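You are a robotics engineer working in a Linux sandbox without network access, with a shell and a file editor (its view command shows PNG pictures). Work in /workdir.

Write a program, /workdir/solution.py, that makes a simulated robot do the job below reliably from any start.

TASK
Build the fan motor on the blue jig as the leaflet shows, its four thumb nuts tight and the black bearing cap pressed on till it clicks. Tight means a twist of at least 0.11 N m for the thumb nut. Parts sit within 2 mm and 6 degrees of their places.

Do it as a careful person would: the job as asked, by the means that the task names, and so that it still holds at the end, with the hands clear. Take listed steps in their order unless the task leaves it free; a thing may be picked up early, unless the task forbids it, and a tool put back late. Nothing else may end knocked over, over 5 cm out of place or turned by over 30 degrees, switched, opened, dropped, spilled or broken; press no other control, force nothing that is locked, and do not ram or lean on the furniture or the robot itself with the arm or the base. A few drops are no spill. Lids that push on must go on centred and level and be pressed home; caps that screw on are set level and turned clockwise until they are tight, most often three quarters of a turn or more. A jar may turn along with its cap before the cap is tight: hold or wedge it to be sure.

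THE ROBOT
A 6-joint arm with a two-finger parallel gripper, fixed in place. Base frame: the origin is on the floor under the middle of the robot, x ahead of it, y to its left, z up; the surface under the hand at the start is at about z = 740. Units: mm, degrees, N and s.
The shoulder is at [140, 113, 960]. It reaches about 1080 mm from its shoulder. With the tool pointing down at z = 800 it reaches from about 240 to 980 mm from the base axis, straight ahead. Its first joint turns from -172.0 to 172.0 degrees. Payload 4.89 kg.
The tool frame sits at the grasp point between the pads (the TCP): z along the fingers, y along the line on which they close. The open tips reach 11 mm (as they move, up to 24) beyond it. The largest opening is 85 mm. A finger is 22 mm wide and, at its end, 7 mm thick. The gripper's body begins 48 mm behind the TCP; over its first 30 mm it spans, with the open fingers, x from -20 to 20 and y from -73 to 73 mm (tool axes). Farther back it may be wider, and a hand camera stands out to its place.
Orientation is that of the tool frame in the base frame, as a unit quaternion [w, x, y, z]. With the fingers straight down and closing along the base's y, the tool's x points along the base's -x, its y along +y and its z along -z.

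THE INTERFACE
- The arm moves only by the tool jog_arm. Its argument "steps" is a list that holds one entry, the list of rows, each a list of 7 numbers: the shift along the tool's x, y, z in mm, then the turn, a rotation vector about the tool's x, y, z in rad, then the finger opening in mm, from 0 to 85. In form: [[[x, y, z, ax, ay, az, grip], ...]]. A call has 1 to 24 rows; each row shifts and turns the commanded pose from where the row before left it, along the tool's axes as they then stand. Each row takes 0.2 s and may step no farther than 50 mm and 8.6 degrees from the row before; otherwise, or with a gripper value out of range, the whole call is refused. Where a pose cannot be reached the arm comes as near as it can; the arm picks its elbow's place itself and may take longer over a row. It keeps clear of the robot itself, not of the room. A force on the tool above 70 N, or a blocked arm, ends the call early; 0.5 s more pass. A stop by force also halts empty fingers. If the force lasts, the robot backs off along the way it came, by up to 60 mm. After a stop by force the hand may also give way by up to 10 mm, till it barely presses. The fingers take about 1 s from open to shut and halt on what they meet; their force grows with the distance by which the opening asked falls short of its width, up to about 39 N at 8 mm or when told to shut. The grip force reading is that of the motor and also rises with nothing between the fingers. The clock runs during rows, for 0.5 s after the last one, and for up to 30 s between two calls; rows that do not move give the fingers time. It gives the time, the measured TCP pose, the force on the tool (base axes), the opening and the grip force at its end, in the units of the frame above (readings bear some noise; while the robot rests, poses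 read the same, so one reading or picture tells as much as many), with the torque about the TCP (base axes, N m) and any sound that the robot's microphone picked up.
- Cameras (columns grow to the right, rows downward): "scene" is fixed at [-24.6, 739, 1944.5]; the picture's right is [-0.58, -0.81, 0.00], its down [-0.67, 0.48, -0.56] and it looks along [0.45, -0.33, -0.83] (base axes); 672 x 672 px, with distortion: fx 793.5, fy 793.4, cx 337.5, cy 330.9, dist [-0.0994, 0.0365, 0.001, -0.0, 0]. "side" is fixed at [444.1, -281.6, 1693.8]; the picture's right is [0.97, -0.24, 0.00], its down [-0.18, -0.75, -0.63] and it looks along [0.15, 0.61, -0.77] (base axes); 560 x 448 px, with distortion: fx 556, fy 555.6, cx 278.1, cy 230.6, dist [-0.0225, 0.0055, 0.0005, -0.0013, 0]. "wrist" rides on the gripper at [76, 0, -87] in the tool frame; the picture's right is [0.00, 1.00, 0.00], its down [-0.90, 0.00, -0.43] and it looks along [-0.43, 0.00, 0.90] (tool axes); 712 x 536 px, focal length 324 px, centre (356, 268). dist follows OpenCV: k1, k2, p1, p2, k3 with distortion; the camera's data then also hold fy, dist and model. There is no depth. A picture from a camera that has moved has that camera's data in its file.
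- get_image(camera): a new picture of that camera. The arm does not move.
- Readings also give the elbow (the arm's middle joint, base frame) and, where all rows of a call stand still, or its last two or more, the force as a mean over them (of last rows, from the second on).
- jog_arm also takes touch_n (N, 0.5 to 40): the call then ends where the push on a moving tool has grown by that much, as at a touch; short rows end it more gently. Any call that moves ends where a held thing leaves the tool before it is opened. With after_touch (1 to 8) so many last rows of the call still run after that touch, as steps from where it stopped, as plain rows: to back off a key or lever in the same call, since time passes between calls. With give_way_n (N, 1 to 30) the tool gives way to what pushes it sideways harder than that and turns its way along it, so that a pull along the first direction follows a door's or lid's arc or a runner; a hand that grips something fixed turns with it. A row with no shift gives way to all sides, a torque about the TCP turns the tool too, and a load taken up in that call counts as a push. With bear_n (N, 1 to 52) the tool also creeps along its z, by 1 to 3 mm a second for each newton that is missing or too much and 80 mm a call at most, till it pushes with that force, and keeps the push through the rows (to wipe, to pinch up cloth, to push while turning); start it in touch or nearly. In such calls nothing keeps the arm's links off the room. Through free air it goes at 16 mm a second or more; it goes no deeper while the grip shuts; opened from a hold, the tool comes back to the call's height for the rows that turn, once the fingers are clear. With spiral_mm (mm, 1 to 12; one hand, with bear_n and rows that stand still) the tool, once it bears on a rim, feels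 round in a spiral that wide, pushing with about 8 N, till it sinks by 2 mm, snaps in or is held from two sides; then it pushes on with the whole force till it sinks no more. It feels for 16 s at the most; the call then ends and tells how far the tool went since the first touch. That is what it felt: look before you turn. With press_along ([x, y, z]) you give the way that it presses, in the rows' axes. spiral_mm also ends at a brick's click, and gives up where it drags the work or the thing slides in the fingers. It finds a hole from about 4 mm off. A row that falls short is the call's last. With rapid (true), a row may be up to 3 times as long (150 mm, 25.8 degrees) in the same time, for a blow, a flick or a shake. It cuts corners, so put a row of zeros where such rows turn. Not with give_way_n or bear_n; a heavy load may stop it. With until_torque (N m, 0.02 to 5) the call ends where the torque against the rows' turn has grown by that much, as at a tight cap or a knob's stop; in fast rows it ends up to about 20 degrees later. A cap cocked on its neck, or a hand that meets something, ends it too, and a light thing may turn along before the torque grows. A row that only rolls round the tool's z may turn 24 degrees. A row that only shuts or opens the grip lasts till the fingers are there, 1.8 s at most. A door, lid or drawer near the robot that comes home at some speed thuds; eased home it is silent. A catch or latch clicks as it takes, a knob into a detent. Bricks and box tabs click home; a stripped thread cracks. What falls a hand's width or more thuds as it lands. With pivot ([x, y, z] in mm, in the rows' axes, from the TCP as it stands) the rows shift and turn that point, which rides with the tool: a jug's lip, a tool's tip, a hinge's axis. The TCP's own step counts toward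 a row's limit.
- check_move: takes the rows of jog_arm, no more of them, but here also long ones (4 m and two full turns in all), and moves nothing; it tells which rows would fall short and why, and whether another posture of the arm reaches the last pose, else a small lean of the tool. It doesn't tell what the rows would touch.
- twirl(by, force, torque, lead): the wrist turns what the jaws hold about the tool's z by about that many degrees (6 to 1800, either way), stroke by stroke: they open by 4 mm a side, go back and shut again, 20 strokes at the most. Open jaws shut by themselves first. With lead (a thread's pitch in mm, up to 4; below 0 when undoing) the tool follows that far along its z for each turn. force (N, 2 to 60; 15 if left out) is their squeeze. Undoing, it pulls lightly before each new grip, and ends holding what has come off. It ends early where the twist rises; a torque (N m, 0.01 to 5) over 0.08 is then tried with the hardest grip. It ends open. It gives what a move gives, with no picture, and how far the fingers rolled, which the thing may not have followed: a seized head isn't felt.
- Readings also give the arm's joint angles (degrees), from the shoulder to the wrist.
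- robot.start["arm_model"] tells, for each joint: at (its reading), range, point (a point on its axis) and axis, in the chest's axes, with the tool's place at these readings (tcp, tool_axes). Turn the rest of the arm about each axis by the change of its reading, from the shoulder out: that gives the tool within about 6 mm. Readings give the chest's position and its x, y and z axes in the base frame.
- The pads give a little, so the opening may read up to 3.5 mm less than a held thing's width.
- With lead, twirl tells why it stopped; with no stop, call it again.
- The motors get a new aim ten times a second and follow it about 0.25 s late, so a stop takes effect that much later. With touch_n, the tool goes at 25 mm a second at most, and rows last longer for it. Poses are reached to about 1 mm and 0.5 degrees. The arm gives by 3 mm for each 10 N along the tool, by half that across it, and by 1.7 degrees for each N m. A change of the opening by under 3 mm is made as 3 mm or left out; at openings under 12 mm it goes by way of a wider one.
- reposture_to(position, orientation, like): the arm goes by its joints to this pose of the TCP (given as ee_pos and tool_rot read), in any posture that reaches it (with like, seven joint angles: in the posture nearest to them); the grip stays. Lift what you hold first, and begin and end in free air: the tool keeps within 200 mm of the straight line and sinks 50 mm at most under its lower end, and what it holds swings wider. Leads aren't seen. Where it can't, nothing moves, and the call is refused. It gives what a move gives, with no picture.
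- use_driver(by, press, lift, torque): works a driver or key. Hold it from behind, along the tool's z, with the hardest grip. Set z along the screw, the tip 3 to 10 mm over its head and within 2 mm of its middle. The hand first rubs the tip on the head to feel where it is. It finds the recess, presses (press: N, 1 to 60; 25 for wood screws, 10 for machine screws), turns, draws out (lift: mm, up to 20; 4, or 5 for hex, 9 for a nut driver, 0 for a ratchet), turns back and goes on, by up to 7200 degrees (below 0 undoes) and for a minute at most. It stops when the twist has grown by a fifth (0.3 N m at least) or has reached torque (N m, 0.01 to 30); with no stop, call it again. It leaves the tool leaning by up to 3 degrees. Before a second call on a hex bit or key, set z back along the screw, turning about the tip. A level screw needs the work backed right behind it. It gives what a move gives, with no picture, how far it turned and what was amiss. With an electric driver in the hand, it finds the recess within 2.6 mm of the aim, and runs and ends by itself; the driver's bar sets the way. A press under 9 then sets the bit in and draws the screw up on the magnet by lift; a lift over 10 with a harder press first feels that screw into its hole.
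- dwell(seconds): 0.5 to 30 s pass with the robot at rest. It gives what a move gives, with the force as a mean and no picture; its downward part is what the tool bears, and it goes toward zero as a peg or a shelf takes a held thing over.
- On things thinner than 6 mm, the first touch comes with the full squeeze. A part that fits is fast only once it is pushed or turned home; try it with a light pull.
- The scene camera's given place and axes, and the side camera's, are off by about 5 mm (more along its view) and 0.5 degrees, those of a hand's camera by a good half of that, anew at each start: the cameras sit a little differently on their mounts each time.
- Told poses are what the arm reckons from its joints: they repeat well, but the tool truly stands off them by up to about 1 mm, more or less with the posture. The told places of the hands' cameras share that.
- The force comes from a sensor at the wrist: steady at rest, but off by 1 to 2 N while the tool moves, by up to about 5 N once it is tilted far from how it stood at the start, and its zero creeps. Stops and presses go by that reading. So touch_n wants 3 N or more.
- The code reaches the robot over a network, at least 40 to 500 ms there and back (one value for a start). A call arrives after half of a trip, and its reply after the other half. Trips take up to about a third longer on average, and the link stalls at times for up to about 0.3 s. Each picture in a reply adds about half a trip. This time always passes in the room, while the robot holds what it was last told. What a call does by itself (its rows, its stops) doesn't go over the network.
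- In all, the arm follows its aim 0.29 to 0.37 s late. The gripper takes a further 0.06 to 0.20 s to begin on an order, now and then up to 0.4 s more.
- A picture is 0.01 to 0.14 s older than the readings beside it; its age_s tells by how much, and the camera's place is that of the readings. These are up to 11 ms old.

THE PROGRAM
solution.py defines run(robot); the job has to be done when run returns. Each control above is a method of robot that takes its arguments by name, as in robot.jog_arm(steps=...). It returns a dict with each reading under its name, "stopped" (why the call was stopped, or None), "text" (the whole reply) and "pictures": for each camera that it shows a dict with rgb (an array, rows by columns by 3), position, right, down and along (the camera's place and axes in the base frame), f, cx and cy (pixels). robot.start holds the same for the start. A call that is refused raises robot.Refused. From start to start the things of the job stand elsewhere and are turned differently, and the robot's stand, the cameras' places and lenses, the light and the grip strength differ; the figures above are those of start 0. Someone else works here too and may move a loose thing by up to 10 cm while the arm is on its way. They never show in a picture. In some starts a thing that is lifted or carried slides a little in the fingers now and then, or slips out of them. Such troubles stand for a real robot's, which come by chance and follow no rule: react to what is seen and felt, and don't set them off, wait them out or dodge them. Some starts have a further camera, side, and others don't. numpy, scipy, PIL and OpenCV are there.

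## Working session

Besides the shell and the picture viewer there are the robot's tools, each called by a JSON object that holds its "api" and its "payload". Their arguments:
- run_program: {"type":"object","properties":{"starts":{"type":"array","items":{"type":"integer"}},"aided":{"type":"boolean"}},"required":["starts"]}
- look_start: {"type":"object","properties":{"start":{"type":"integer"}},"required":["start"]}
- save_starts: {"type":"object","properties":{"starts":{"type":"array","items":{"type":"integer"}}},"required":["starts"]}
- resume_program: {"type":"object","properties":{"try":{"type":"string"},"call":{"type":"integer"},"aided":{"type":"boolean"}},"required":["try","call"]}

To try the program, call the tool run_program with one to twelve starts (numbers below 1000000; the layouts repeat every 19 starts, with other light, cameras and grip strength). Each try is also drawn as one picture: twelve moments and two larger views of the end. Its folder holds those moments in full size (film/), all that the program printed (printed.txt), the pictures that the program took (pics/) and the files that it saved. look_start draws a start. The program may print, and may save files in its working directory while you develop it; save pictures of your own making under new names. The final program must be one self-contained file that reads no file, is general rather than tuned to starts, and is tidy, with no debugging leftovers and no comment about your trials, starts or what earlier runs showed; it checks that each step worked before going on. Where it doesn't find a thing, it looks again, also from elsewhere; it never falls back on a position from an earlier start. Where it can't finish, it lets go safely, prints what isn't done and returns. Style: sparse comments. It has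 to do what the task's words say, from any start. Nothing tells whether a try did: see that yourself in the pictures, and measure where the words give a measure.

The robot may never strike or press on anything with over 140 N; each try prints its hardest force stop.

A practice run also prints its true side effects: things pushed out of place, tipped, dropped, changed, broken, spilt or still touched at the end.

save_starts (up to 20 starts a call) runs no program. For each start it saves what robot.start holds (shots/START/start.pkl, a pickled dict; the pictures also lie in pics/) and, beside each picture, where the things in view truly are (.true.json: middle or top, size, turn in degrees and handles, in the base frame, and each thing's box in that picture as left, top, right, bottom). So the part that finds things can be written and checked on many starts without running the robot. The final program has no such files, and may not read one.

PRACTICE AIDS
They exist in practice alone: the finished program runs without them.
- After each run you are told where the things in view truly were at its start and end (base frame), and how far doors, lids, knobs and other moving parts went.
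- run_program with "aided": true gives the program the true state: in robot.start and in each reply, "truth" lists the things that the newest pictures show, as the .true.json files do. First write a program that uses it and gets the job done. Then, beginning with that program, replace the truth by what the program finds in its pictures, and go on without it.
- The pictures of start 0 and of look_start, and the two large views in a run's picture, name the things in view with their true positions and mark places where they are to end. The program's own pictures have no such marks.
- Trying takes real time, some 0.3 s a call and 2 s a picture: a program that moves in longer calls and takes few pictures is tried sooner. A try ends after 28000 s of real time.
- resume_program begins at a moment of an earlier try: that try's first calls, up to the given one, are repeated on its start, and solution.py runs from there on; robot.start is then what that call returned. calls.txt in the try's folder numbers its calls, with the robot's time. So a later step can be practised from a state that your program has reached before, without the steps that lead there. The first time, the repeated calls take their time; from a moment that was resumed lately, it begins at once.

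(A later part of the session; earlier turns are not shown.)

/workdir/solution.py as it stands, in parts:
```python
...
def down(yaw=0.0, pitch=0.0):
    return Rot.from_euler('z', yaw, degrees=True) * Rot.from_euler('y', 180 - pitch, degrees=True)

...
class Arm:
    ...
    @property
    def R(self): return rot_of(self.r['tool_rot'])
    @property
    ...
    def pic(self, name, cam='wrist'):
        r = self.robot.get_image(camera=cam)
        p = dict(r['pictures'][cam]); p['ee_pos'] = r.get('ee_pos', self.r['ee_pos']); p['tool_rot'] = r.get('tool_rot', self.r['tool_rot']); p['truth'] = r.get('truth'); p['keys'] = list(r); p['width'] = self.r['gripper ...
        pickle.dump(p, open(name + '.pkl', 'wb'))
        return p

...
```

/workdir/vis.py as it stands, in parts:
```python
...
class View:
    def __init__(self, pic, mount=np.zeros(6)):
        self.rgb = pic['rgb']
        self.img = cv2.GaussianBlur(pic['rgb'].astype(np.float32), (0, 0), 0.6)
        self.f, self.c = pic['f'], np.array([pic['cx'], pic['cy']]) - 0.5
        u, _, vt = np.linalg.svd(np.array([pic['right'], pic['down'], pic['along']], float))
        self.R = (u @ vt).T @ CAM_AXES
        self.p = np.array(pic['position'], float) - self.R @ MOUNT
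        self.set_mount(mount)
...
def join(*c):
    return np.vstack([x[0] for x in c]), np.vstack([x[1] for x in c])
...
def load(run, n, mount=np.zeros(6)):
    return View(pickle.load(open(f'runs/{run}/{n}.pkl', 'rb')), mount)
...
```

```bash
mkdir -p /workdir/dev; cd /workdir; cat > dev/core.py <<'E'
"""Builds the fan motor on the blue jig, following the leaflet's twelve steps."""
from collections import namedtuple

import cv2
import numpy as np
from scipy.optimize import least_squares
from scipy.spatial.transform import Rotation

# The hand camera's nominal place and axes in the tool frame.
MOUNT = np.array([76.25, 0.0, -86.5])
MOUNT_AXES = np.array([[0, 1, 0], [-0.90274, 0, -0.43019], [-0.43019, 0, 0.90274]])
UP = np.array([0.0, 0.0, 1.0])

JIG_HALF = (54.8, 74.7)
JIG_HEIGHT = 17.0
TRAY_FLOOR = 4.0
STUD = 23.0
STUD_TOP = 65.0
SHAFT_TOP = 111.0


class Trouble(Exception):
    pass


# ---------------------------------------------------------------- geometry

def turn(degrees):
    c, s = np.cos(np.radians(degrees)), np.sin(np.radians(degrees))
    return np.array([[c, -s, 0], [s, c, 0], [0, 0, 1]])


def pointing_down(yaw):
    return turn(yaw) @ np.diag([-1.0, 1.0, -1.0])


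def yaw_of(axes):
    return float(np.degrees(np.arctan2(-axes[0, 1], axes[1, 1])))


def wrap(angle, period):
    return (angle + period / 2) % period - period / 2


def at(xy, z):
    return np.array([xy[0], xy[1], z], float)


def tip_reach(opening):
    return float(np.interp(opening, [0, 15, 25, 40, 60, 72, 85], [24, 24.4, 24, 22.6, 18.9, 15.7, 11]))


# A curve is an array of rows (point, tangent).

def circle(radius, z, centre=(0, 0), count=48):
    a = np.arange(count) * 2 * np.pi / count
    return np.column_stack([centre[0] + radius * np.cos(a), centre[1] + radius * np.sin(a), np.full(count, z),
                            -np.sin(a), np.cos(a), np.zeros(count)])


def line(a, b, count):
    along = np.subtract(b, a) / np.linalg.norm(np.subtract(b, a))
    return np.hstack([np.linspace(a, b, count), np.tile(along, (count, 1))])


def rectangle(a, b, z, corner, count=20):
    return np.vstack([line((a, corner - b, z), (a, b - corner, z), count),
                      line((a - corner, b, z), (corner - a, b, z), count),
                      line((-a, b - corner, z), (-a, corner - b, z), count),
                      line((corner - a, -b, z), (a - corner, -b, z), count)])


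def holes(pitch_radius, radius, z, number, first):
    return np.vstack([circle(radius, z, turn(first + 360 * i / number)[:2, 0] * pitch_radius, 10)
                      for i in range(number)])


def moved(curve, axes, origin):
    return np.hstack([curve[:, :3] @ axes.T + origin, curve[:, 3:] @ axes.T])


def placed(curve, pose):
    return moved(curve, turn(pose[3]), pose[:3])


# ---------------------------------------------------------------- pictures

class View:
    """A picture of the hand camera, with the tool's pose and the camera's corrected pose."""

    def __init__(self, picture, opening, mount, shift):
        self.image = cv2.GaussianBlur(picture['rgb'].astype(np.float32), (0, 0), 0.6)
        self.focal = picture['f']
        self.centre = np.array([picture['cx'], picture['cy']]) - 0.5
        self.opening = opening
        u, _, vt = np.linalg.svd(np.array([picture['right'], picture['down'], picture['along']], float))
        self.tool_axes = (u @ vt).T @ MOUNT_AXES
        self.tool = np.array(picture['position'], float) - self.tool_axes @ MOUNT - shift
        self.remount(mount)

    def remount(self, mount):
        self.eye = self.tool + self.tool_axes @ (MOUNT + mount[:3])
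        self.axes = MOUNT_AXES @ Rotation.from_rotvec(mount[3:]).as_matrix().T @ self.tool_axes.T

    def project(self, points):
        q = (points - self.eye) @ self.axes.T
        return q[..., :2] / np.maximum(q[..., 2:], 1.0) * self.focal + self.centre

    def sample(self, pixels):
        pixels = pixels.astype(np.float32)
        return cv2.remap(self.image, pixels[..., 0], pixels[..., 1], cv2.INTER_CUBIC)

    def shows(self, points):
        """Which points lie in the picture and aren't behind the fingers."""
        pixels = self.project(points)
        inside = ((pixels > 4) & (pixels < np.array(self.image.shape[1::-1]) - 5)).all(-1)
        eye = (self.eye - self.tool) @ self.tool_axes
        ray = (points - self.tool) @ self.tool_axes - eye
        gap, tip = self.opening / 2, tip_reach(self.opening)
        for x, depth in ((11, tip - 2), (0, tip + 1), (-11, tip - 8)):
            share = (x - eye[0]) / np.minimum(ray[..., 0], -1e-6)
            y, z = np.abs(eye[1] + share * ray[..., 1]), eye[2] + share * ray[..., 2]
            finger = (y > gap - 0.5) & (y < gap + 13) & (z < depth)
            links = ((y > gap - 0.5) & (z < tip - 36)) | (z < -42)
            inside &= ~((finger | links) & (share < 1))
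        return inside

    def plan(self, centre, half, step):
        """The level plane through centre as seen from above: colours, and the places they belong to."""
        grid = np.arange(-half, half + step / 2, step)
        places = np.stack(np.broadcast_arrays(centre[0] + grid[:, None], centre[1] + grid, centre[2]), -1)
        return np.clip(self.sample(self.project(places)), 0, 255), places

    def edges(self, curve, reach, masked=True):
        """The strongest edge across each point of a curve: pixels, normals, weights."""
        pixels = self.project(curve[:, :3])
        along = self.project(curve[:, :3] + 0.1 * curve[:, 3:]) - pixels
        along /= np.linalg.norm(along, axis=1, keepdims=True) + 1e-9
        normal = np.column_stack([-along[:, 1], along[:, 0]])
        offsets = np.arange(-reach - 1, reach + 1.01, 0.25)
        across = pixels[:, None] + offsets[:, None] * normal[:, None]
        profile = sum(self.sample(across + k * along[:, None]) for k in (-1, 0, 1)) / 3
        slope = np.linalg.norm(profile[:, 4:] - profile[:, :-4], axis=2)
        best = np.clip(slope.argmax(1), 2, slope.shape[1] - 3)
        a, b, c = (slope[np.arange(len(curve)), best + k] for k in (-2, 0, 2))
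        offset = offsets[best + 2] + np.clip(0.25 * (a - c) / np.minimum(a - 2 * b + c, -1e-6), -0.5, 0.5)
        weight = ((b > a) & (b > c) & (b > 3)) * np.minimum(b / 12, 1)
        if masked:
            weight = weight * self.shows(curve[:, :3])
        return pixels + offset[:, None] * normal, normal, weight

    def misfit(self, curve, edges):
        pixels, normal, _ = edges
        return ((self.project(curve[:, :3]) - pixels) * normal).sum(1)


def fit(views, curve_of, guess, reaches=(5, 3, 2, 1.5)):
    """Fits curve_of(parameters) to the views' edges. Gives the parameters and the share of the curve found."""
    values = np.array(guess, float)
    for reach in reaches:
        found = [view.edges(curve_of(values), reach) for view in views]
        start = values.copy()

        def residuals(trial):
            curve = curve_of(trial)
            return np.concatenate([e[2] * v.misfit(curve, e) for v, e in zip(views, found)] + [0.05 * (trial - start)])

        values = least_squares(residuals, values, loss='cauchy', f_scale=max(0.4, reach / 4), max_nfev=20).x
    curve = curve_of(values)
    good = sum(((np.abs(v.misfit(curve, e)) < 0.9) & (e[2] > 0)).sum() for v, e in zip(views, found))
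    seen = sum(v.shows(curve[:, :3]).sum() for v in views)
    return values, good / max(seen, len(curve) * len(views) / 3)


def fit_pose(views, curve, pose, free, reaches=(5, 3, 2, 1.5)):
    """Fits the entries free of a level pose (x, y, z, yaw)."""
    def pose_of(values):
        full = np.array(pose, float)
        full[free] = values
        return full

    values, share = fit(views, lambda v: placed(curve, pose_of(v)), np.array(pose, float)[free], reaches)
    return pose_of(values), share


def blueness(rgb):
    return (rgb[..., 2] - rgb[..., 0]) / (rgb.sum(-1) + 30)


def blue_plate(colours, places, step):
    """The pose of the blue patch in a plan that is most like the jig's top, or None."""
    mask = ((blueness(colours) > 0.09) & (colours[..., 2] > colours[..., 1])).astype(np.uint8)
    mask = cv2.morphologyEx(mask, cv2.MORPH_OPEN, np.ones((3, 3), np.uint8))
    best, least = None, 45.0
    for contour in cv2.findContours(mask, cv2.RETR_EXTERNAL, cv2.CHAIN_APPROX_NONE)[0]:
        box = cv2.boxPoints(cv2.minAreaRect(contour))[:, ::-1] * step + places[0, 0, :2]
        short, long = sorted((box[1] - box[0], box[2] - box[1]), key=np.linalg.norm)
        error = abs(np.linalg.norm(short) - 2 * JIG_HALF[0]) + abs(np.linalg.norm(long) - 2 * JIG_HALF[1])
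        if error < least and cv2.contourArea(contour) * step ** 2 > 10000:
            least = error
            best = np.array([*box.mean(0), places[0, 0, 2], wrap(np.degrees(np.arctan2(short[1], short[0])), 180)])
    return best


def jig_in_fixed_camera(picture, z):
    grid = np.arange(-900, 900, 3.0)
    places = np.stack(np.broadcast_arrays(grid[grid > -450, None] + 600, grid + 150, z), -1)
    axes = np.array([picture['right'], picture['down'], picture['along']], float)
    q = (places - picture['position']) @ axes.T
    q = q[..., :2] / np.maximum(q[..., 2:], 1.0)
    r2 = np.minimum((q ** 2).sum(-1, keepdims=True), 1.0)
    k1, k2 = picture.get('dist', (0, 0))[:2]
    pixels = (q * (1 + k1 * r2 + k2 * r2 ** 2) * picture['f'] + [picture['cx'], picture['cy']]).astype(np.float32)
    colours = cv2.remap(picture['rgb'].astype(np.float32), pixels[..., 0], pixels[..., 1], cv2.INTER_LINEAR)
    return blue_plate(colours, places, 3.0)


JIG_OUTLINE = rectangle(*JIG_HALF, 0, 5, 30)


def pad_outline(opening):
    """The light flanks of the two finger pads, in the tool frame."""
    gap, back = opening / 2, tip_reach(opening) - 37.4
    return np.vstack([line((11, side * (gap + y), back + 2), (11, side * (gap + y), back + 22), 14)
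                      for side in (-1, 1) for y in (1.3, 6.6)]
                     + [line((11, side * (gap + 2.6), back), (11, side * (gap + 5.3), back), 6) for side in (-1, 1)])


def calibrate(views, guesses):
    """Finds how the camera sits on its mount, and the jig's pose, from views of the jig and of the open fingers."""
    found = [view.edges(placed(JIG_OUTLINE, fit_pose([view], JIG_OUTLINE, guess, [0, 1, 2, 3], (8, 5, 3))[0]), 3)
             for view, guess in zip(views, guesses)]
    values = np.concatenate([np.zeros(6), np.mean(guesses, 0)])
    pads = pad_outline(views[0].opening)
    pads_in = [moved(pads, view.tool_axes, view.tool) for view in views]
    found_pads = []

    def residuals(trial):
        curve = placed(JIG_OUTLINE, trial[6:])
        out = [trial[:6] * [0.02, 0.02, 0.02, 10, 10, 10]]
        for view in views:
            view.remount(trial[:6])
        out += [e[2] * v.misfit(curve, e) for v, e in zip(views, found)]
        out += [0.5 * e[2] * v.misfit(c, e) for v, c, e in zip(views, pads_in, found_pads)]
        return np.concatenate(out)

    def solve(start):
        result = least_squares(residuals, start, loss='cauchy', f_scale=0.5, x_scale='jac').x
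        residuals(result)
        return result

    def lowered(depth):
        return values + depth * (np.eye(10)[2] - np.eye(10)[8])

    def pad_score(depth):
        residuals(lowered(depth))
        edges = [v.edges(c, 2, False) for v, c in zip(views, pads_in)]
        return sum((e[2] * np.exp(-v.misfit(c, e) ** 2)).sum() for v, c, e in zip(views, pads_in, edges))

    values = solve(values)
    # The camera's height on the hand shows only in the fingers.
    values = lowered(max(np.arange(-12, 12.1, 0.5), key=pad_score))
    residuals(values)
    for reach in (3, 2):
        found = [view.edges(placed(JIG_OUTLINE, values[6:]), reach) for view in views]
        found_pads = [view.edges(curve, reach, False) for view, curve in zip(views, pads_in)]
        values = solve(values)
    share = fit_pose(views, JIG_OUTLINE, values[6:], [0, 1], (1.5,))[1]
    return values[:6], values[6:], share


# ---------------------------------------------------------------- the arm

class Hand:
    def __init__(self, robot):
        self.robot = robot
        self.reading = robot.start
        self.grip = 85.0
        self.mount = np.zeros(6)
        self.shift = np.zeros(3)

    @property
    def position(self):
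        return np.array(self.reading['ee_pos'], float)

    @property
    def axes(self):
        w, x, y, z = self.reading['tool_rot']
        return Rotation.from_quat([x, y, z, w]).as_matrix()

    @property
    def yaw(self):
        return yaw_of(self.axes)

    @property
    def opening(self):
        return self.reading['gripper_width']

    @property
    def force(self):
        return np.array(self.reading['force'], float)

    def jog(self, rows, **options):
        for first in range(0, len(rows), 24):
            steps = [[float(v) for v in row] for row in rows[first:first + 24]]
            self.reading = self.robot.jog_arm(steps=[steps], **options)
            if self.reading['stopped']:
                break
        return self.reading['stopped']

    def move(self, *targets, yaw=None, stride=45.0, **options):
        """Goes through the targets in straight lines; the turn to yaw is made on the longest leg."""
        position, axes, heading = self.position, self.axes, self.yaw
        legs = np.diff([position, *targets], axis=0)
        longest = np.argmax(np.linalg.norm(legs[:, :2], axis=1))
        rows = []
        for i, leg in enumerate(legs):
            swing = yaw - heading if yaw is not None and i == longest else 0.0
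            count = int(max(1, np.ceil(np.linalg.norm(leg) / stride), np.ceil(abs(swing) / 7.5)))
            for _ in range(count):
                heading += swing / count
                ahead = pointing_down(heading)
                twist = Rotation.from_matrix(axes.T @ ahead).as_rotvec()
                rows.append([*(axes.T @ leg / count), *twist * min(1, 0.148 / (np.linalg.norm(twist) + 1e-9)), self.grip])
                axes = axes @ Rotation.from_rotvec(rows[-1][3:6]).as_matrix()
        return self.jog(rows, **options)

    def settle(self, target, yaw=None, tolerance=0.45):
        for _ in range(4):
            error = target - self.position
            if np.hypot(*error[:2]) < tolerance and abs(error[2]) < 0.8:
                break
            self.move(self.position + 0.8 * error, yaw=yaw)

    def set_grip(self, opening):
        self.grip = float(np.clip(opening, 0, 85))
        self.jog([[0, 0, 0, 0, 0, 0, self.grip]] * 2)

    def look(self):
        picture = self.robot.get_image(camera='wrist')['pictures']['wrist']
        return View(picture, self.opening, self.mount, self.shift)
E
cat > dev/job.py <<'E'


# ---------------------------------------------------------------- the parts

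# width and height; how far above its foot the finger tips hold it; the edges that show from above
Part = namedtuple('Part', 'name width height hold square outline')
REAR = Part('rear end shield', 58, 65, 7.5, True, np.vstack([
    rectangle(29.1, 29.1, 15, 12, 14), circle(26, 15), holes(20, 3.1, 2, 8, 0)]))
STATOR = Part('wound stator', 58, 36, 11, True, np.vstack([
    rectangle(29.1, 29.1, 28.5, 7, 18), holes(32.53, 2.2, 28.5, 4, 45)]))
FRONT = Part('front end shield', 58, 21, 7, True, np.vstack([
    rectangle(29.1, 29.1, 15, 7, 14), holes(32.53, 2.1, 15, 4, 45), holes(20, 3.1, 15, 8, 0), circle(4.3, 15, count=16)]))
ROTOR = Part('rotor', 8, 108, 62, False, circle(17.3, 37.6))
FELT = Part('felt oil ring', 22, 12, 6.5, False, np.vstack([circle(11, 11.7), circle(7.3, 11.3, count=24)]))
BUSH = Part('bronze bush', 18, 18, 12, False, circle(9, 17.6))
SLEEVE = Part('spacer sleeve', 15, 10, 2.5, False, np.vstack([circle(7.5, 9.7), circle(4, 9.5, count=24)]))
NUT = Part('thumb nut', 18, 14, 7, False, np.vstack([circle(9.25, 13.7), circle(2, 13.7, count=16)]))
CAP = Part('bearing cap', 32, 21, 8, False, np.vstack([circle(16.1, 20.3), circle(4.4, 20.5, count=24)]))


class Job:
    def __init__(self, robot):
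        self.robot = robot
        self.hand = Hand(robot)

    @property
    def travel(self):
        return self.jig[2] + 145

    def go(self, target, yaw, stride=45.0):
        """Up, across at the travel height, and down."""
        hand = self.hand
        high = max(self.travel, target[2])
        path = [at(hand.position, high)] if hand.position[2] < self.travel - 3 else []
        path += [at(target, high)] + ([target] if target[2] < high else [])
        return hand.move(*path, yaw=yaw, stride=stride)

    def look_down(self, place, z, yaw=0.0, slant=0.0):
        self.go(at(place + turn(yaw)[:2, 0] * (MOUNT[0] - slant), z), yaw)
        return self.hand.look()

    def find_jig(self):
        hand = self.hand
        guess = jig_in_fixed_camera(self.robot.start['pictures']['scene'], 757.0)
        hand.move(at(guess, guess[2] + 190), yaw=0)
        views, guesses, shifts = [], [], []
        for yaw, height, slant in ((0, 190, 60), (-100, 75, 45), (-10, 60, 42), (100, 75, 45)):
            hand.move(at(guess[:2] + turn(yaw)[:2, 0] * (MOUNT[0] - slant), guess[2] + height), yaw=yaw)
            hand.jog([[0, 0, 0, 0, 0, 0, 85]])
            views.append(hand.look())
            guess = blue_plate(*views[-1].plan(guess, 150, 1.0), 1.0)
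            guesses.append(guess)
            shifts.append(views[-1].tool - hand.position)
        hand.mount, self.jig, share = calibrate(views, guesses)
        hand.shift = np.mean(shifts, 0)
        self.jig[:3] -= hand.shift
        self.motor = self.jig.copy()
        log('jig', self.jig, 'mount', hand.mount[:3], np.degrees(hand.mount[3:]), 'share', share, 'shift', hand.shift)

    def locate(self, part):
        rough = self.rough(part)
        top = part.outline[:, 2].max()
        above = self.look_down(rough[:2], self.travel + (35 if part is ROTOR else 0), slant=15)
        pose, share = fit_pose([above], part.outline, rough, [0, 1, 3] if part.square else [0, 1])
        log(part.name, 'above', pose, share)
        return pose, above

    def pick(self, part):
        hand = self.hand
        pose, above = self.locate(part)
        yaw = wrap(pose[3], 90) if part.square else 0.0
        hand.grip = part.width + 14
        self.go(at(pose, pose[2] + part.height + 32), yaw)
        near = hand.look()
        log('  near', *fit_pose([near], part.outline, pose, [0, 1, 3] if part.square else [0, 1]))
        log('  both', *fit_pose([near, above], part.outline, pose, [0, 1, 2, 3] if part.square else [0, 1, 2]))
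        target = at(pose, pose[2] + part.hold + tip_reach(part.width))
        hand.move(target, yaw=yaw, touch_n=6)
        hand.settle(target, yaw)
        hand.set_grip(0)
        view = hand.look()
        seen, share = fit_pose([view], part.outline, pose, [0, 1, 3] if part.square else [0, 1])
        self.offset = view.tool_axes.T @ (at(pose, pose[2]) - view.tool)
        self.offset[1] = 0
        self.held_yaw = wrap(seen[3] - yaw_of(view.tool_axes), 90) if part.square else 0.0
        log('  gripped', hand.opening, hand.reading['grasp_force'], hand.force, 'offset', self.offset, 'seen', view.tool_axes.T @ (seen[:3] - view.tool), self.held_yaw, share)
        self.seen_offset = view.tool_axes.T @ (seen[:3] - view.tool)
        hand.move(hand.position + 25 * UP, stride=8)

    def in_hand(self, part, view):
        def curve(v):
            return moved(moved(part.outline, pointing_down(0) @ turn(self.held_yaw), at(v, self.offset[2])), view.tool_axes, view.tool)
        values, share = fit([view], curve, self.seen_offset[:2], (8, 5, 3, 2))
        log('  in hand', values - self.seen_offset[:2], share, self.hand.opening)

    def survey(self, part, reference, level, clear):
        hand = self.hand
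        z = max(self.travel, self.jig[2] + clear + 14 + self.offset[2])
        hand.move(at(hand.position, z), at(self.motor[:2] + turn(self.motor[3])[:2, 0] * 70, z), yaw=self.motor[3], stride=35)
        view = hand.look()
        self.in_hand(part, view)
        if reference is not None:
            pose, share = fit_pose([view], reference.outline, [*self.motor[:2], self.jig[2] + level, self.motor[3]], [0, 1, 3])
            log('  motor', pose - self.jig, share)
            self.motor[[0, 1, 3]] = pose[[0, 1, 3]]
        return view

    def over(self, xy, foot, yaw):
        return at(xy, self.jig[2] + foot) - pointing_down(yaw) @ self.offset

    def lower(self, xy, entry, seat, yaw, touch=6):
        hand = self.hand
        target = self.over(xy, entry + 3, yaw)
        hand.move(at(target, hand.position[2]), target, yaw=yaw, stride=25)
        hand.settle(target, yaw)
        log('  at entry', hand.position - target, hand.yaw - yaw)
        stop = hand.move(self.over(xy, seat - 2, yaw), yaw=yaw, touch_n=touch)
        log('  lowered', hand.position - self.over(xy, seat, yaw), hand.force, hand.reading['wrist_torque'], (stop or '')[:50])

    def release(self, part):
        hand = self.hand
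        hand.set_grip(part.width + 6)
        hand.move(at(hand.position, self.travel), stride=20)

    def fit_part(self, part, reference, level, entry, seat, clear):
        self.pick(part)
        self.survey(part, reference, level, clear)
        self.lower(self.motor[:2], entry, seat, self.motor[3] - self.held_yaw)
        self.release(part)

    def steps(self):
        return [self.find_jig,
                lambda: self.fit_part(REAR, None, 0, 7, 0, 10),
                lambda: self.fit_part(FELT, REAR, 0, 9, 3, 65),
                lambda: self.fit_part(BUSH, REAR, 0, 15, 3, 65),
                lambda: self.fit_part(STATOR, REAR, 0, 58, 13, 65),
                lambda: self.fit_part(ROTOR, STATOR, 13, 31, 3, 65)]
E
cat > dev/harness.py <<'E'


import pickle, os, traceback
np.set_printoptions(precision=2, suppress=True, linewidth=200)
def log(*a):
    print(*[round(float(x), 2) if isinstance(x, (float, np.floating)) else x for x in a])

class Counting:
    def __init__(self, robot, n=0):
        self._r = robot; self.n = n; self.start = robot.start; self.Refused = robot.Refused; self.truth = robot.start.get('truth'); self.pics = 0
    def __getattr__(self, k):
        f = getattr(self._r, k)
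        def g(**kw):
            r = f(**kw); self.n += 1
            if r.get('truth') is not None: self.truth = r['truth']
            with open('calls.log', 'a') as o:
                s = {a: (np.array(b).round(2).tolist() if a == 'steps' else b) for a, b in kw.items()}
                o.write(f"#{self.n} {k} {s}\n   " + r['text'].replace('\n', ' | ') + '\n')
            if k == 'get_image':
                pickle.dump((r['pictures'], JOB.hand.opening, JOB.hand.mount, JOB.hand.shift, r.get('truth')), open(f'v{self.n:03d}.pkl', 'wb'))
            return r
        return g

def rough(self, part):
    c = [t for t in self.things if t['name'] == part.name][-1]
    self.things.remove(c)
    return np.array([*c['centre'][:2], self.jig[2] - 13, wrap(c['yaw'], 90)])
Job.rough = rough

def run(robot):
    global JOB
    robot = Counting(robot)
    job = JOB = Job(robot)
    first = 0
    if RESUME:
        first, robot.n, js, hs = pickle.load(open(f'/workdir/runs/{RESUME[0]}/state{RESUME[1]}.pkl', 'rb'))
        job.__dict__.update(js); job.hand.__dict__.update(hs)
    else:
        job.things = list(robot.start.get('truth') or [])
    steps = job.steps()
    for i in range(first, len(steps) + 1):
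        pickle.dump((i, robot.n, {k: v for k, v in job.__dict__.items() if k not in ('robot', 'hand')}, {k: v for k, v in job.hand.__dict__.items() if k not in ('robot',)}), open(f'state{i}.pkl', 'wb'))
        print(f'--- step {i} call {robot.n} t {job.hand.reading["t"]}')
        if i == len(steps) or i == STOP: break
        steps[i]()
    EXTRA(job)
E
cat > mk.sh <<'E'
#!/bin/bash
# usage: mk.sh RESUME STOP [extra.py]
cd /workdir
{ cat dev/core.py dev/job.py dev/harness.py; echo "RESUME = $1"; echo "STOP = $2"; if [ -n "$3" ]; then cat $3; else echo "def EXTRA(job): pass"; fi; } > solution.py
python3 -c "import ast;ast.parse(open('solution.py').read())"
E
chmod +x mk.sh
cat > dev/x1.py <<'E'
def EXTRA(job):
    job.hand.grip = 85
    job.look_down(job.motor[:2], job.travel + 10)
    job.look_down(job.motor[:2], job.travel, 0, 76)
    job.look_down(job.motor[:2], job.travel, 90, 76)
E
./mk.sh None 99 dev/x1.py
```

```text
(no output)
```

{"api": "run_program", "payload": {"starts": [0], "aided": true}}

```text
start 0: the program ran to its end; ended at 184 s after 108 calls; force stops 0; side effects: none; picture: runs/006_start0/film.png
truly, at the start (base frame, mm): motor jig middle [670.0, 365.0, 752.0], turned -90.0 degrees; rear end shield middle [568.0, 571.0, 776.0], turned -95.0 degrees; wound stator middle [676.0, 561.0, 762.0], turned -95.0 degrees; rotor middle [706.0, 120.0, 798.0], turned -90.0 degrees; spacer sleeve middle [706.0, 182.0, 749.0], turned -90.0 degrees; front end shield middle [685.0, 656.0, 754.0], turned -95.0 degrees; felt oil ring middle [558.0, 693.0, 750.0], turned -95.0 degrees; bronze bush middle [640.0, 182.0, 753.0], turned -90.0 degrees; felt oil ring middle [597.0, 641.0, 750.0], turned -95.0 degrees; bronze bush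 middle [640.0, 120.0, 753.0], turned -90.0 degrees; bearing cap middle [706.0, 58.0, 754.0], turned -90.0 degrees; thumb nut middle [574.0, 182.0, 751.0], turned -90.0 degrees; thumb nut middle [574.0, 120.0, 751.0], turned -90.0 degrees; thumb nut middle [574.0, 58.0, 751.0], turned -90.0 degrees; thumb nut middle [640.0, 58.0, 751.0], turned -90.0 degrees; rotor tray middle [640.0, 120.0, 751.0], turned -90.0 degrees
truly, at the end (base frame, mm): motor jig middle [670.0, 365.0, 752.0], turned -90.0 degrees; rear end shield middle [670.0, 365.0, 790.0], turned -90.0 degrees; wound stator middle [670.0, 364.0, 790.0], turned -90.0 degrees; rotor middle [669.0, 364.0, 815.0], turned -90.0 degrees; spacer sleeve middle [706.0, 182.0, 749.0], turned -90.0 degrees; front end shield middle [685.0, 656.0, 754.0], turned -95.0 degrees; felt oil ring middle [558.0, 693.0, 750.0], turned -95.0 degrees; bronze bush middle [640.0, 182.0, 753.0], turned -90.0 degrees; felt oil ring middle [669.0, 364.0, 767.0], turned -100.0 degrees; bronze bush middle [669.0, 364.0, 770.0], turned -92.0 degrees; bearing cap middle [706.0, 58.0, 754.0], turned -90.0 degrees; thumb nut middle [574.0, 182.0, 751.0], turned -90.0 degrees; thumb nut middle [574.0, 120.0, 751.0], turned -90.0 degrees; thumb nut middle [574.0, 58.0, 751.0], turned -90.0 degrees; thumb nut middle [640.0, 58.0, 751.0], turned -90.0 degrees; motor leaflet middle [948.0, 393.0, 873.0], turned -78.0 degrees
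0.02] mount [-3.39  0.72  6.53] [0.18 0.04 0.22] share 0.95 shift [-0.75  0.14  0.03]
--- step 1 call 13 t 25.2
rear end shield above [568.79 570.75 743.85  -5.41] 0.97
  near [568.81 570.67 743.85  -5.49] 0.94
  both [568.64 570.73 744.6   -5.46] 0.96
  gripped 57.9 37.9 [0.3 0.  0.6] offset [-0.    0.   27.07] seen [-0.35  0.32 27.07] -0.23 0.49
  in hand [ 0.06 -0.02] 0.37 57.9
  at entry [-0.07 -0.15 -0.32] -0.1
  lowered [ 0.43 -0.45  0.88] [0.2 0.5 1.1] [-0.09, -0.01, 0.01] stopped in row 1: the force on the tool changed by
--- step 2 call 28 t 55.4
felt oil ring above [597.13 640.5  743.85  -5.  ] 1.0
  near [597.12 640.32 743.85  -5.  ] 0.97
  both [597.03 640.36 744.05  -5.  ] 0.97
  gripped 14.7 38.6 [-0.1  0.   2. ] offset [-0.08  0.   31.  ] seen [-0.39  2.01 31.  ] 0.0 0.52
  in hand [-0.08  0.12] 0.41 14.7
  motor [-0.19  0.    0.    0.13] 0.89
  at entry [ 0.5   0.55 -0.06] 0.12
  lowered [-0.5   0.85  5.14] [ 0.5 -0.4 -0.4] [0.05, 0.07, 0.01] stopped in row 1: the force on the tool changed by
--- step 3 call 47 t 87.7
bronze bush above [639.96 120.09 743.85   0.  ] 1.0
  near [639.98 119.9  743.85   0.  ] 0.73
  both [639.98 119.99 743.88   0.  ] 0.85
  gripped 18.0 38.8 [ 0.8 -0.3  0. ] offset [ 0.15  0.   36.71] seen [ 0.55 -0.   36.71] 0.0 0.73
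  in hand [-0.02 -0.02] 0.72 18.0
  motor [-0.28 -0.15  0.    0.03] 0.86
  at entry [ 0.26  0.2  -0.27] -0.25
  lowered [0.86 0.1  1.23] [0.4 0.  0.8] [-0.02, 0.05, 0.01] stopped in row 1: the force on the tool changed by
--- step 4 call 63 t 114.2
wound stator above [676.12 560.7  743.85  -5.44] 1.0
  near [675.81 560.56 743.85  -5.41] 0.93
  both [676.09 560.59 743.32  -5.39] 0.96
  gripped 57.9 38.0 [ 0.8 -0.2  0.2] offset [ 0.13  0.   30.09] seen [ 0.47 -0.15 30.09] -0.04 0.63
  in hand [-0.06  0.07] 0.5 57.9
  motor [-0.22 -0.25  0.   -0.03] 0.89
  at entry [ 0.12 -0.2  -0.04] 0.23
  lowered [-0.38 -0.8  34.86] [ 0.4  0.2 -4.2] [0.01, 0.05, -0.01] stopped in row 1: the force on the tool changed by
--- step 5 call 81 t 142.4
rotor above [706.24 120.03 743.85   0.  ] 0.71
  near [705.98 119.94 743.85   0.  ] 0.83
  both [706.32 119.95 742.79   0.  ] 0.85
  gripped 7.5 38.5 [0.3 0.2 0.6] offset [ 0.59  0.   85.94] seen [ 0.87  0.22 85.94] 0.0 0.91
  in hand [-1.75  0.1 ] 0.13 7.5
  motor [ 0.06 -0.94 13.    0.12] 0.82
  at entry [-0.51 -0.11 -0.09] -0.1
  lowered [ 0.39 -0.51 20.51] [0.3 0.9 0.1] [-0.08, -0.07, 0.02] stopped in row 1: the force on the tool changed by
--- step 6 call 102 t 174.6
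```

```bash
cd /workdir; cat > dev/tools.py <<'E'
import pickle, glob, re, sys, os
exec(open('/workdir/dev/core.py').read()); exec(open('/workdir/dev/job.py').read())
np.set_printoptions(precision=2, suppress=True, linewidth=200)
def rundir(r): return glob.glob(f'/workdir/runs/{int(r):03d}_*')[0] if str(r).isdigit() else '/workdir/runs/' + r
def nums(r): return sorted(int(re.findall(r'v(\d+)\.pkl', f)[0]) for f in glob.glob(rundir(r) + '/v*.pkl'))
def LV(r, n):
    p, o, m, s, t = pickle.load(open(f'{rundir(r)}/v{n:03d}.pkl', 'rb'))
    v = View(p['wrist'], o, m, s); v.rgb = p['wrist']['rgb']; v.truth = t; v.n = n
    return v
def crop(v, centre=None, s=100, size=400, X=None, label=None, gamma=0.8):
    if centre is None: centre = v.tool + v.tool_axes @ [0, 0, 25]
    u = v.project(np.array(centre, float)[:3]).astype(int) if len(centre) > 2 else np.array(centre); k = size / (2 * s)
    u = np.clip(u, 0, [712, 536])
    im = cv2.copyMakeBorder(v.rgb[:, :, ::-1], 400, 400, 400, 400, 0)
    im = cv2.resize(im[u[1] + 400 - s:u[1] + 400 + s, u[0] + 400 - s:u[0] + 400 + s], (size, size), interpolation=cv2.INTER_CUBIC)
    im = (255 * (im / 255.) ** gamma).astype(np.uint8)
    if X is not None:
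        for q, ok in zip(v.project(X[:, :3]), v.shows(X[:, :3])):
            q = (q - u + s + 0.5) * k - 0.5
            cv2.circle(im, (int(q[0] * 16), int(q[1] * 16)), 14, (255, 0, 255) if ok else (255, 255, 0), -1, cv2.LINE_AA, 4)
    cv2.putText(im, str(v.n if label is None else label), (4, 16), 0, 0.55, (0, 255, 255), 1)
    return im
def sheet(ims, cols, name='/workdir/m.png'):
    ims = list(ims) + [np.zeros_like(ims[0])] * (-len(ims) % cols)
    cv2.imwrite(name, np.vstack([np.hstack(ims[i:i + cols]) for i in range(0, len(ims), cols)]))
E
python3 -c "
exec(open('dev/tools.py').read())
N=nums(6);print(N)
M=[670,365,790]
sheet([crop(LV(6,N[6]),s=140),crop(LV(6,N[10]),s=70),crop(LV(6,N[14]),s=70),crop(LV(6,N[18]),s=140),crop(LV(6,N[22]),s=100),crop(LV(6,N[23]),s=100),crop(LV(6,N[15]),M,s=80),crop(LV(6,N[19]),M,s=80),crop(LV(6,N[23]),M,s=80)]+[crop(LV(6,n),[670,365,820],s=100) for n in N[-3:]],4)
"; grep -A1 -E "touch_n" runs/006_start0/calls.log | cut -c1-260 | sed -n 19,40p
```

```text
[4, 7, 10, 13, 15, 17, 20, 23, 30, 32, 36, 39, 49, 51, 56, 59, 65, 67, 71, 74, 83, 85, 91, 94, 104, 106, 108]
#68 jog_arm {'steps': [[[1.03, -0.45, 38.47, 0.0, 0.0, 0.0, 72.0]]], 'touch_n': 6}
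   t: 121.9 | ee_pos: [675.8, 560.0, 773.8] | tool_rot: [-0.001, 0.047, 0.999, -0.002] | force: [0.1, -0.2, 0.1] | wrist_torque: [0.01, 0.03, 0.01] | gripper_width: 72.0 | grasp_force: 0.1 | joint angles: [33.1, 59.3, 0.0, 54.9, 113.9, 90.1, 38.4] | elbow: [36
--
#79 jog_arm {'steps': [[[0.01, 0.15, 24.98, -0.0, -0.0, 0.0, 0.0], [0.06, 0.1, 24.98, 0.0, 0.0, 0.0, 0.0]]], 'touch_n': 6}
   t: 138.8 | ee_pos: [669.4, 363.6, 834.8] | tool_rot: [0.005, -0.002, 1.0, 0.001] | force: [0.4, 0.2, -4.2] | wrist_torque: [0.01, 0.05, -0.01] | gripper_width: 57.9 | grasp_force: 38.2 | joint angles: [20.0, 38.9, 0.0, 84.4, 123.9, 90.2, 19.8] | elbow: [308
--
#86 jog_arm {'steps': [[[0.18, 0.63, 26.81, -0.01, 0.0, 0.0, 22.0], [0.13, 0.41, 26.82, 0.0, -0.0, -0.0, 22.0]]], 'touch_n': 6}
   t: 150.7 | ee_pos: [705.8, 120.2, 829.7] | tool_rot: [0.002, 0.0, 1.0, -0.001] | force: [0.4, 0.4, 0.3] | wrist_torque: [-0.07, 0.05, 0.02] | gripper_width: 22.5 | grasp_force: 0.0 | joint angles: [-1.2, 33.5, 0.0, 94.8, 128.5, 90.1, -1.2] | elbow: [295.0, 
--
#100 jog_arm {'steps': [[[-0.71, 0.18, 32.9, -0.0, -0.01, -0.0, 0.0]]], 'touch_n': 6}
   t: 171.6 | ee_pos: [670.9, 363.2, 866.3] | tool_rot: [0.001, 0.0, 1.0, 0.003] | force: [0.3, 0.9, 0.1] | wrist_torque: [-0.08, -0.07, 0.02] | gripper_width: 7.5 | grasp_force: 39.0 | joint angles: [19.8, 36.9, 0.0, 82.4, 119.5, 89.7, 19.7] | elbow: [298.0, 
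```

View /workdir/m.png

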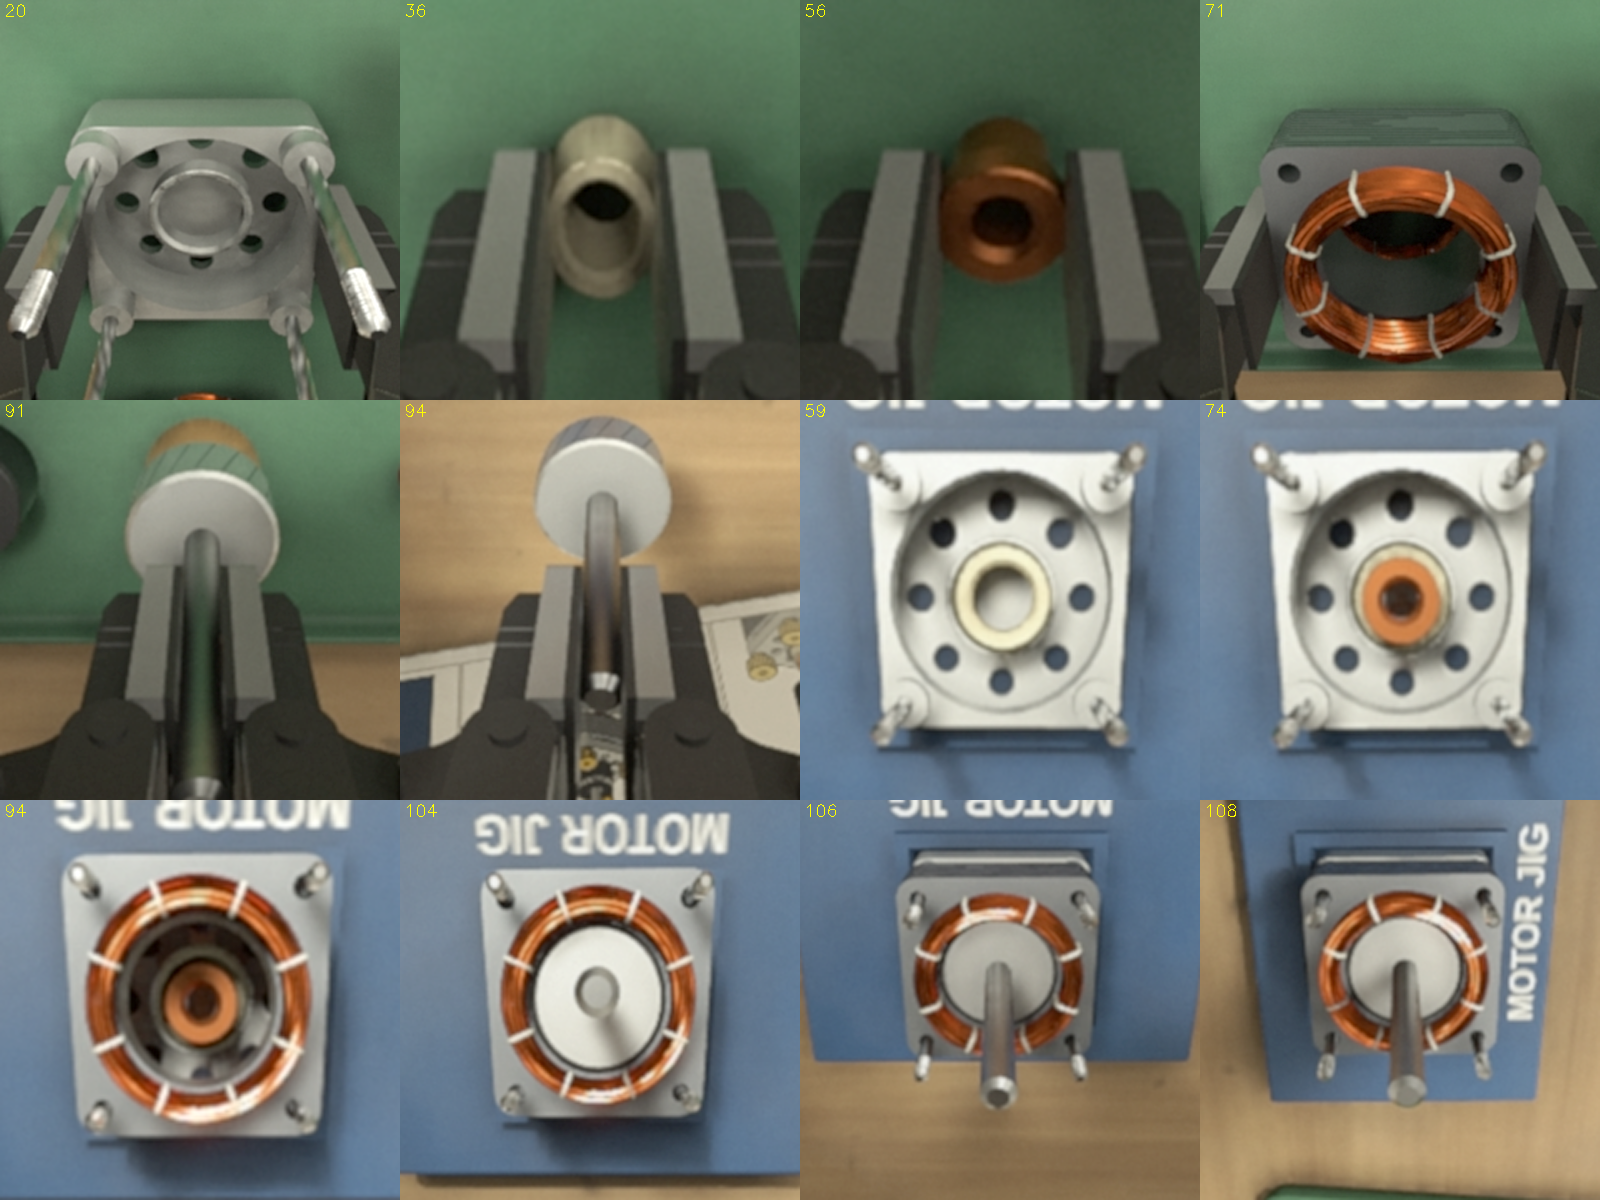

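```bash
cd /workdir; cat > dev/cl.py <<'E'
import sys,re,glob,ast,numpy as np
r=glob.glob(f'/workdir/runs/{int(sys.argv[1]):03d}_*')[0]; a,b=int(sys.argv[2]),int(sys.argv[3])
L=open(r+'/calls.log').read().split('\n')
for i in range(0,len(L)-1,2):
    m=re.match(r'#(\d+) (\w+) (.*)',L[i]); n=int(m[1])
    if not a<=n<=b: continue
    kw=ast.literal_eval(m[3])
    if m[2]=='get_image': print(n,'pic'); continue
    if 'steps' in kw:
        s=np.array(kw.pop('steps'))[0]; d=f"{len(s)}r {s[:,:3].sum(0).round(1)} rz{np.degrees(s[:,5].sum()):.0f} g{s[-1,6]}"
    else: d=m[2]
    t=[x.strip() for x in L[i+1].split('|')]
    t=[x for x in t if not re.match('(chest|elbow|joint|tool_rot|mean force)',x)]
    print(n,d,kw or '',' '.join(t).replace('gripper_width','w').replace('grasp_force','gf').replace('wrist_torque','T').replace('the force on the tool changed by as much as was asked; the commanded pose now lies on the row\'s line, as far along as the tool got','TOUCH').replace(', ',','))
E
python3 dev/cl.py 6 68 102; python3 dev/cl.py 6 35 46
```

```text
68 1r [ 1.  -0.4 38.5] rz0 g72.0 {'touch_n': 6} t: 121.9 ee_pos: [675.8,560.0,773.8] force: [0.1,-0.2,0.1] T: [0.01,0.03,0.01] w: 72.0 gf: 0.1
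69 1r [-0.2  0.6 -0.3] rz0 g72.0  t: 123.2 ee_pos: [676.3,560.8,773.8] force: [0.2,-0.6,0.1] T: [0.07,0.04,0.01] w: 72.0 gf: 0.0
70 2r [0. 0. 0.] rz0 g0.0  t: 125.0 ee_pos: [676.3,560.7,773.9] force: [0.8,-0.2,0.2] T: [0.01,-0.01,0.01] w: 57.9 gf: 38.0
71 pic
72 4r [ -0.   0. -25.] rz0 g0.0  t: 127.5 ee_pos: [675.9,560.5,798.7] force: [0.3,0.1,-4.5] T: [-0.03,0.04,0.0] w: 57.9 gf: 38.1
73 9r [ -74.2 -192.4 -103.1] rz-7 g0.0  t: 130.4 ee_pos: [738.4,364.3,901.7] force: [0.6,-0.3,-4.0] T: [0.02,0.08,0.01] w: 57.9 gf: 38.3
74 pic
75 6r [68.6 -0.2 53.8] rz0 g0.0  t: 133.2 ee_pos: [670.4,364.3,847.7] force: [0.1,-0.5,-3.8] T: [0.06,0.01,0.02] w: 57.9 gf: 38.4
76 1r [ 0.5  0.1 -0.2] rz0 g0.0  t: 134.5 ee_pos: [670.3,364.1,847.5] force: [0.1,-0.7,-3.7] T: [0.08,0.01,0.02] w: 57.9 gf: 38.1
77 1r [ 0.4  0.2 -0.4] rz0 g0.0  t: 135.8 ee_pos: [669.4,364.8,848.3] force: [0.9,-0.3,-4.0] T: [0.04,0.12,0.01] w: 57.9 gf: 37.5
78 1r [-0.3 -0.3  0.3] rz-1 g0.0  t: 137.0 ee_pos: [669.9,364.2,847.9] force: [0.7,-0.2,-3.1] T: [0.02,0.11,0.01] w: 57.9 gf: 38.1
79 2r [ 0.1  0.2 50. ] rz0 g0.0 {'touch_n': 6} t: 138.8 ee_pos: [669.4,363.6,834.8] force: [0.4,0.2,-4.2] T: [0.01,0.05,-0.01] w: 57.9 gf: 38.2 stopped in row 1: TOUCH
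80 2r [0. 0. 0.] rz0 g64.0  t: 140.5 ee_pos: [669.4,363.6,835.0] force: [0.3,-0.1,-0.7] T: [0.01,0.03,0.0] w: 64.5 gf: 0.0
81 4r [ -0.2   0.  -66.8] rz0 g64.0  t: 142.4 ee_pos: [669.5,364.1,902.1] force: [-0.4,-0.1,0.0] T: [0.0,-0.06,-0.01] w: 64.5 gf: 0.1
82 6r [ -97.2 -244.3  -34.8] rz0 g64.0  t: 144.6 ee_pos: [766.9,119.9,937.0] force: [0.4,0.2,0.1] T: [-0.06,0.07,0.0] w: 64.5 gf: 0.0
83 pic
84 3r [60.6 -0.2 53.3] rz0 g22.0  t: 146.9 ee_pos: [706.5,119.2,883.7] force: [0.1,-0.8,0.2] T: [0.1,0.0,0.01] w: 22.5 gf: 0.0
85 pic
86 2r [ 0.3  1.  53.6] rz0 g22.0 {'touch_n': 6} t: 150.7 ee_pos: [705.8,120.2,829.7] force: [0.4,0.4,0.3] T: [-0.07,0.05,0.02] w: 22.5 gf: 0.0
87 1r [-0.4 -0.1 -0.3] rz0 g22.0  t: 152.0 ee_pos: [705.8,120.4,829.7] force: [0.3,0.0,0.2] T: [-0.01,0.03,0.03] w: 22.5 gf: 0.0
88 1r [-0.4 -0.3 -0.3] rz0 g22.0  t: 153.2 ee_pos: [706.8,119.8,830.1] force: [0.1,-0.3,0.2] T: [0.05,0.01,0.01] w: 22.5 gf: 0.1
89 1r [0.4 0.2 0. ] rz0 g22.0  t: 154.5 ee_pos: [706.6,119.8,830.1] force: [0.1,0.2,0.7] T: [-0.04,0.02,0.01] w: 22.5 gf: 0.0
90 2r [0. 0. 0.] rz0 g0.0  t: 156.6 ee_pos: [706.6,119.8,830.0] force: [0.3,0.2,0.6] T: [-0.04,0.04,0.02] w: 7.5 gf: 38.5
91 pic
92 4r [ -0.  -0. -25.] rz0 g0.0  t: 159.0 ee_pos: [706.7,119.8,855.4] force: [0.7,0.2,-2.4] T: [-0.04,0.1,0.0] w: 7.5 gf: 38.2
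93 10r [-33.1 244.5 -66.4] rz0 g0.0  t: 162.1 ee_pos: [739.0,365.7,920.7] force: [-0.2,-0.5,-1.7] T: [0.07,-0.04,0.01] w: 7.5 gf: 38.9
94 pic
95 5r [68.5 -2.  44.1] rz0 g0.0  t: 164.8 ee_pos: [671.1,363.9,877.3] force: [0.6,-0.1,-1.3] T: [0.01,0.07,0.03] w: 7.5 gf: 38.5
96 1r [ 0.5 -0.2  0.4] rz0 g0.0  t: 166.0 ee_pos: [670.4,362.9,876.5] force: [0.4,-0.4,-1.4] T: [0.11,0.08,0.01] w: 7.5 gf: 39.1
97 1r [-0.1  0.6 -0.2] rz0 g0.0  t: 167.3 ee_pos: [671.2,363.7,876.9] force: [0.4,-0.4,-1.5] T: [0.04,0.04,0.02] w: 7.5 gf: 38.6
98 1r [0.6 0.  0.1] rz0 g0.0  t: 168.5 ee_pos: [670.1,363.9,877.0] force: [0.9,-0.3,-1.5] T: [0.07,0.07,0.01] w: 7.5 gf: 38.6
99 1r [-0.3 -0.2  0.2] rz1 g0.0  t: 169.8 ee_pos: [670.0,363.6,876.7] force: [0.8,-0.1,-1.9] T: [0.02,0.08,0.01] w: 7.5 gf: 38.7
100 1r [-0.7  0.2 32.9] rz0 g0.0 {'touch_n': 6} t: 171.6 ee_pos: [670.9,363.2,866.3] force: [0.3,0.9,0.1] T: [-0.08,-0.07,0.02] w: 7.5 gf: 39.0 stopped in row 1: TOUCH
101 2r [0. 0. 0.] rz0 g14.0  t: 173.2 ee_pos: [670.8,363.3,866.3] force: [0.0,0.5,0.2] T: [-0.08,0.01,0.02] w: 14.1 gf: 0.1
102 2r [ -0.    0.1 -35.6] rz0 g14.0  t: 174.6 ee_pos: [670.8,363.6,902.3] force: [-0.3,0.0,-0.7] T: [-0.02,-0.04,-0.01] w: 14.1 gf: 0.1
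35 2r [0. 0. 0.] rz0 g0.0  t: 67.9 ee_pos: [597.4,640.0,775.0] force: [-0.1,0.0,2.0] T: [-0.06,0.03,0.01] w: 14.7 gf: 38.6
36 pic
37 4r [  0.  -0. -25.] rz0 g0.0  t: 70.4 ee_pos: [597.7,640.2,799.7] force: [0.2,0.0,-0.2] T: [-0.01,0.02,-0.01] w: 14.7 gf: 38.6
38 12r [-143.3 -274.8 -102.1] rz0 g0.0  t: 73.8 ee_pos: [739.1,364.5,903.0] force: [0.0,0.4,0.5] T: [-0.08,0.01,0.0] w: 14.7 gf: 38.6
39 pic
40 8r [ 69.5   0.4 103. ] rz0 g0.0  t: 77.1 ee_pos: [669.4,365.6,800.0] force: [0.2,-0.1,0.6] T: [0.01,0.04,0.01] w: 14.7 gf: 39.2
41 1r [-0.2 -0.8  0.1] rz0 g0.0  t: 78.3 ee_pos: [670.1,365.2,799.8] force: [0.5,-0.3,0.5] T: [0.03,0.07,0.01] w: 14.7 gf: 38.9
42 1r [ 0.4 -0.4 -0. ] rz-1 g0.0  t: 79.6 ee_pos: [669.5,364.0,800.0] force: [0.5,0.1,-0.1] T: [-0.02,0.07,0.0] w: 14.7 gf: 38.5
43 1r [-0.1  0.5  0.1] rz0 g0.0  t: 80.8 ee_pos: [669.6,364.0,800.0] force: [0.1,0.6,0.2] T: [-0.1,0.02,0.0] w: 14.7 gf: 39.0
44 1r [0.  0.5 0.1] rz0 g0.0  t: 82.1 ee_pos: [670.1,365.2,799.8] force: [0.2,-0.5,0.2] T: [0.05,0.01,0.01] w: 14.7 gf: 38.6
45 1r [ 0.5 -0.6 10.9] rz0 g0.0 {'touch_n': 6} t: 83.7 ee_pos: [669.1,365.5,796.0] force: [0.5,-0.4,-0.4] T: [0.05,0.07,0.01] w: 14.7 gf: 38.9 stopped in row 1: TOUCH
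46 2r [0. 0. 0.] rz0 g28.0  t: 85.5 ee_pos: [669.1,365.6,796.1] force: [0.5,-0.3,-0.5] T: [0.03,0.08,0.0] w: 27.6 gf: 0.1
```

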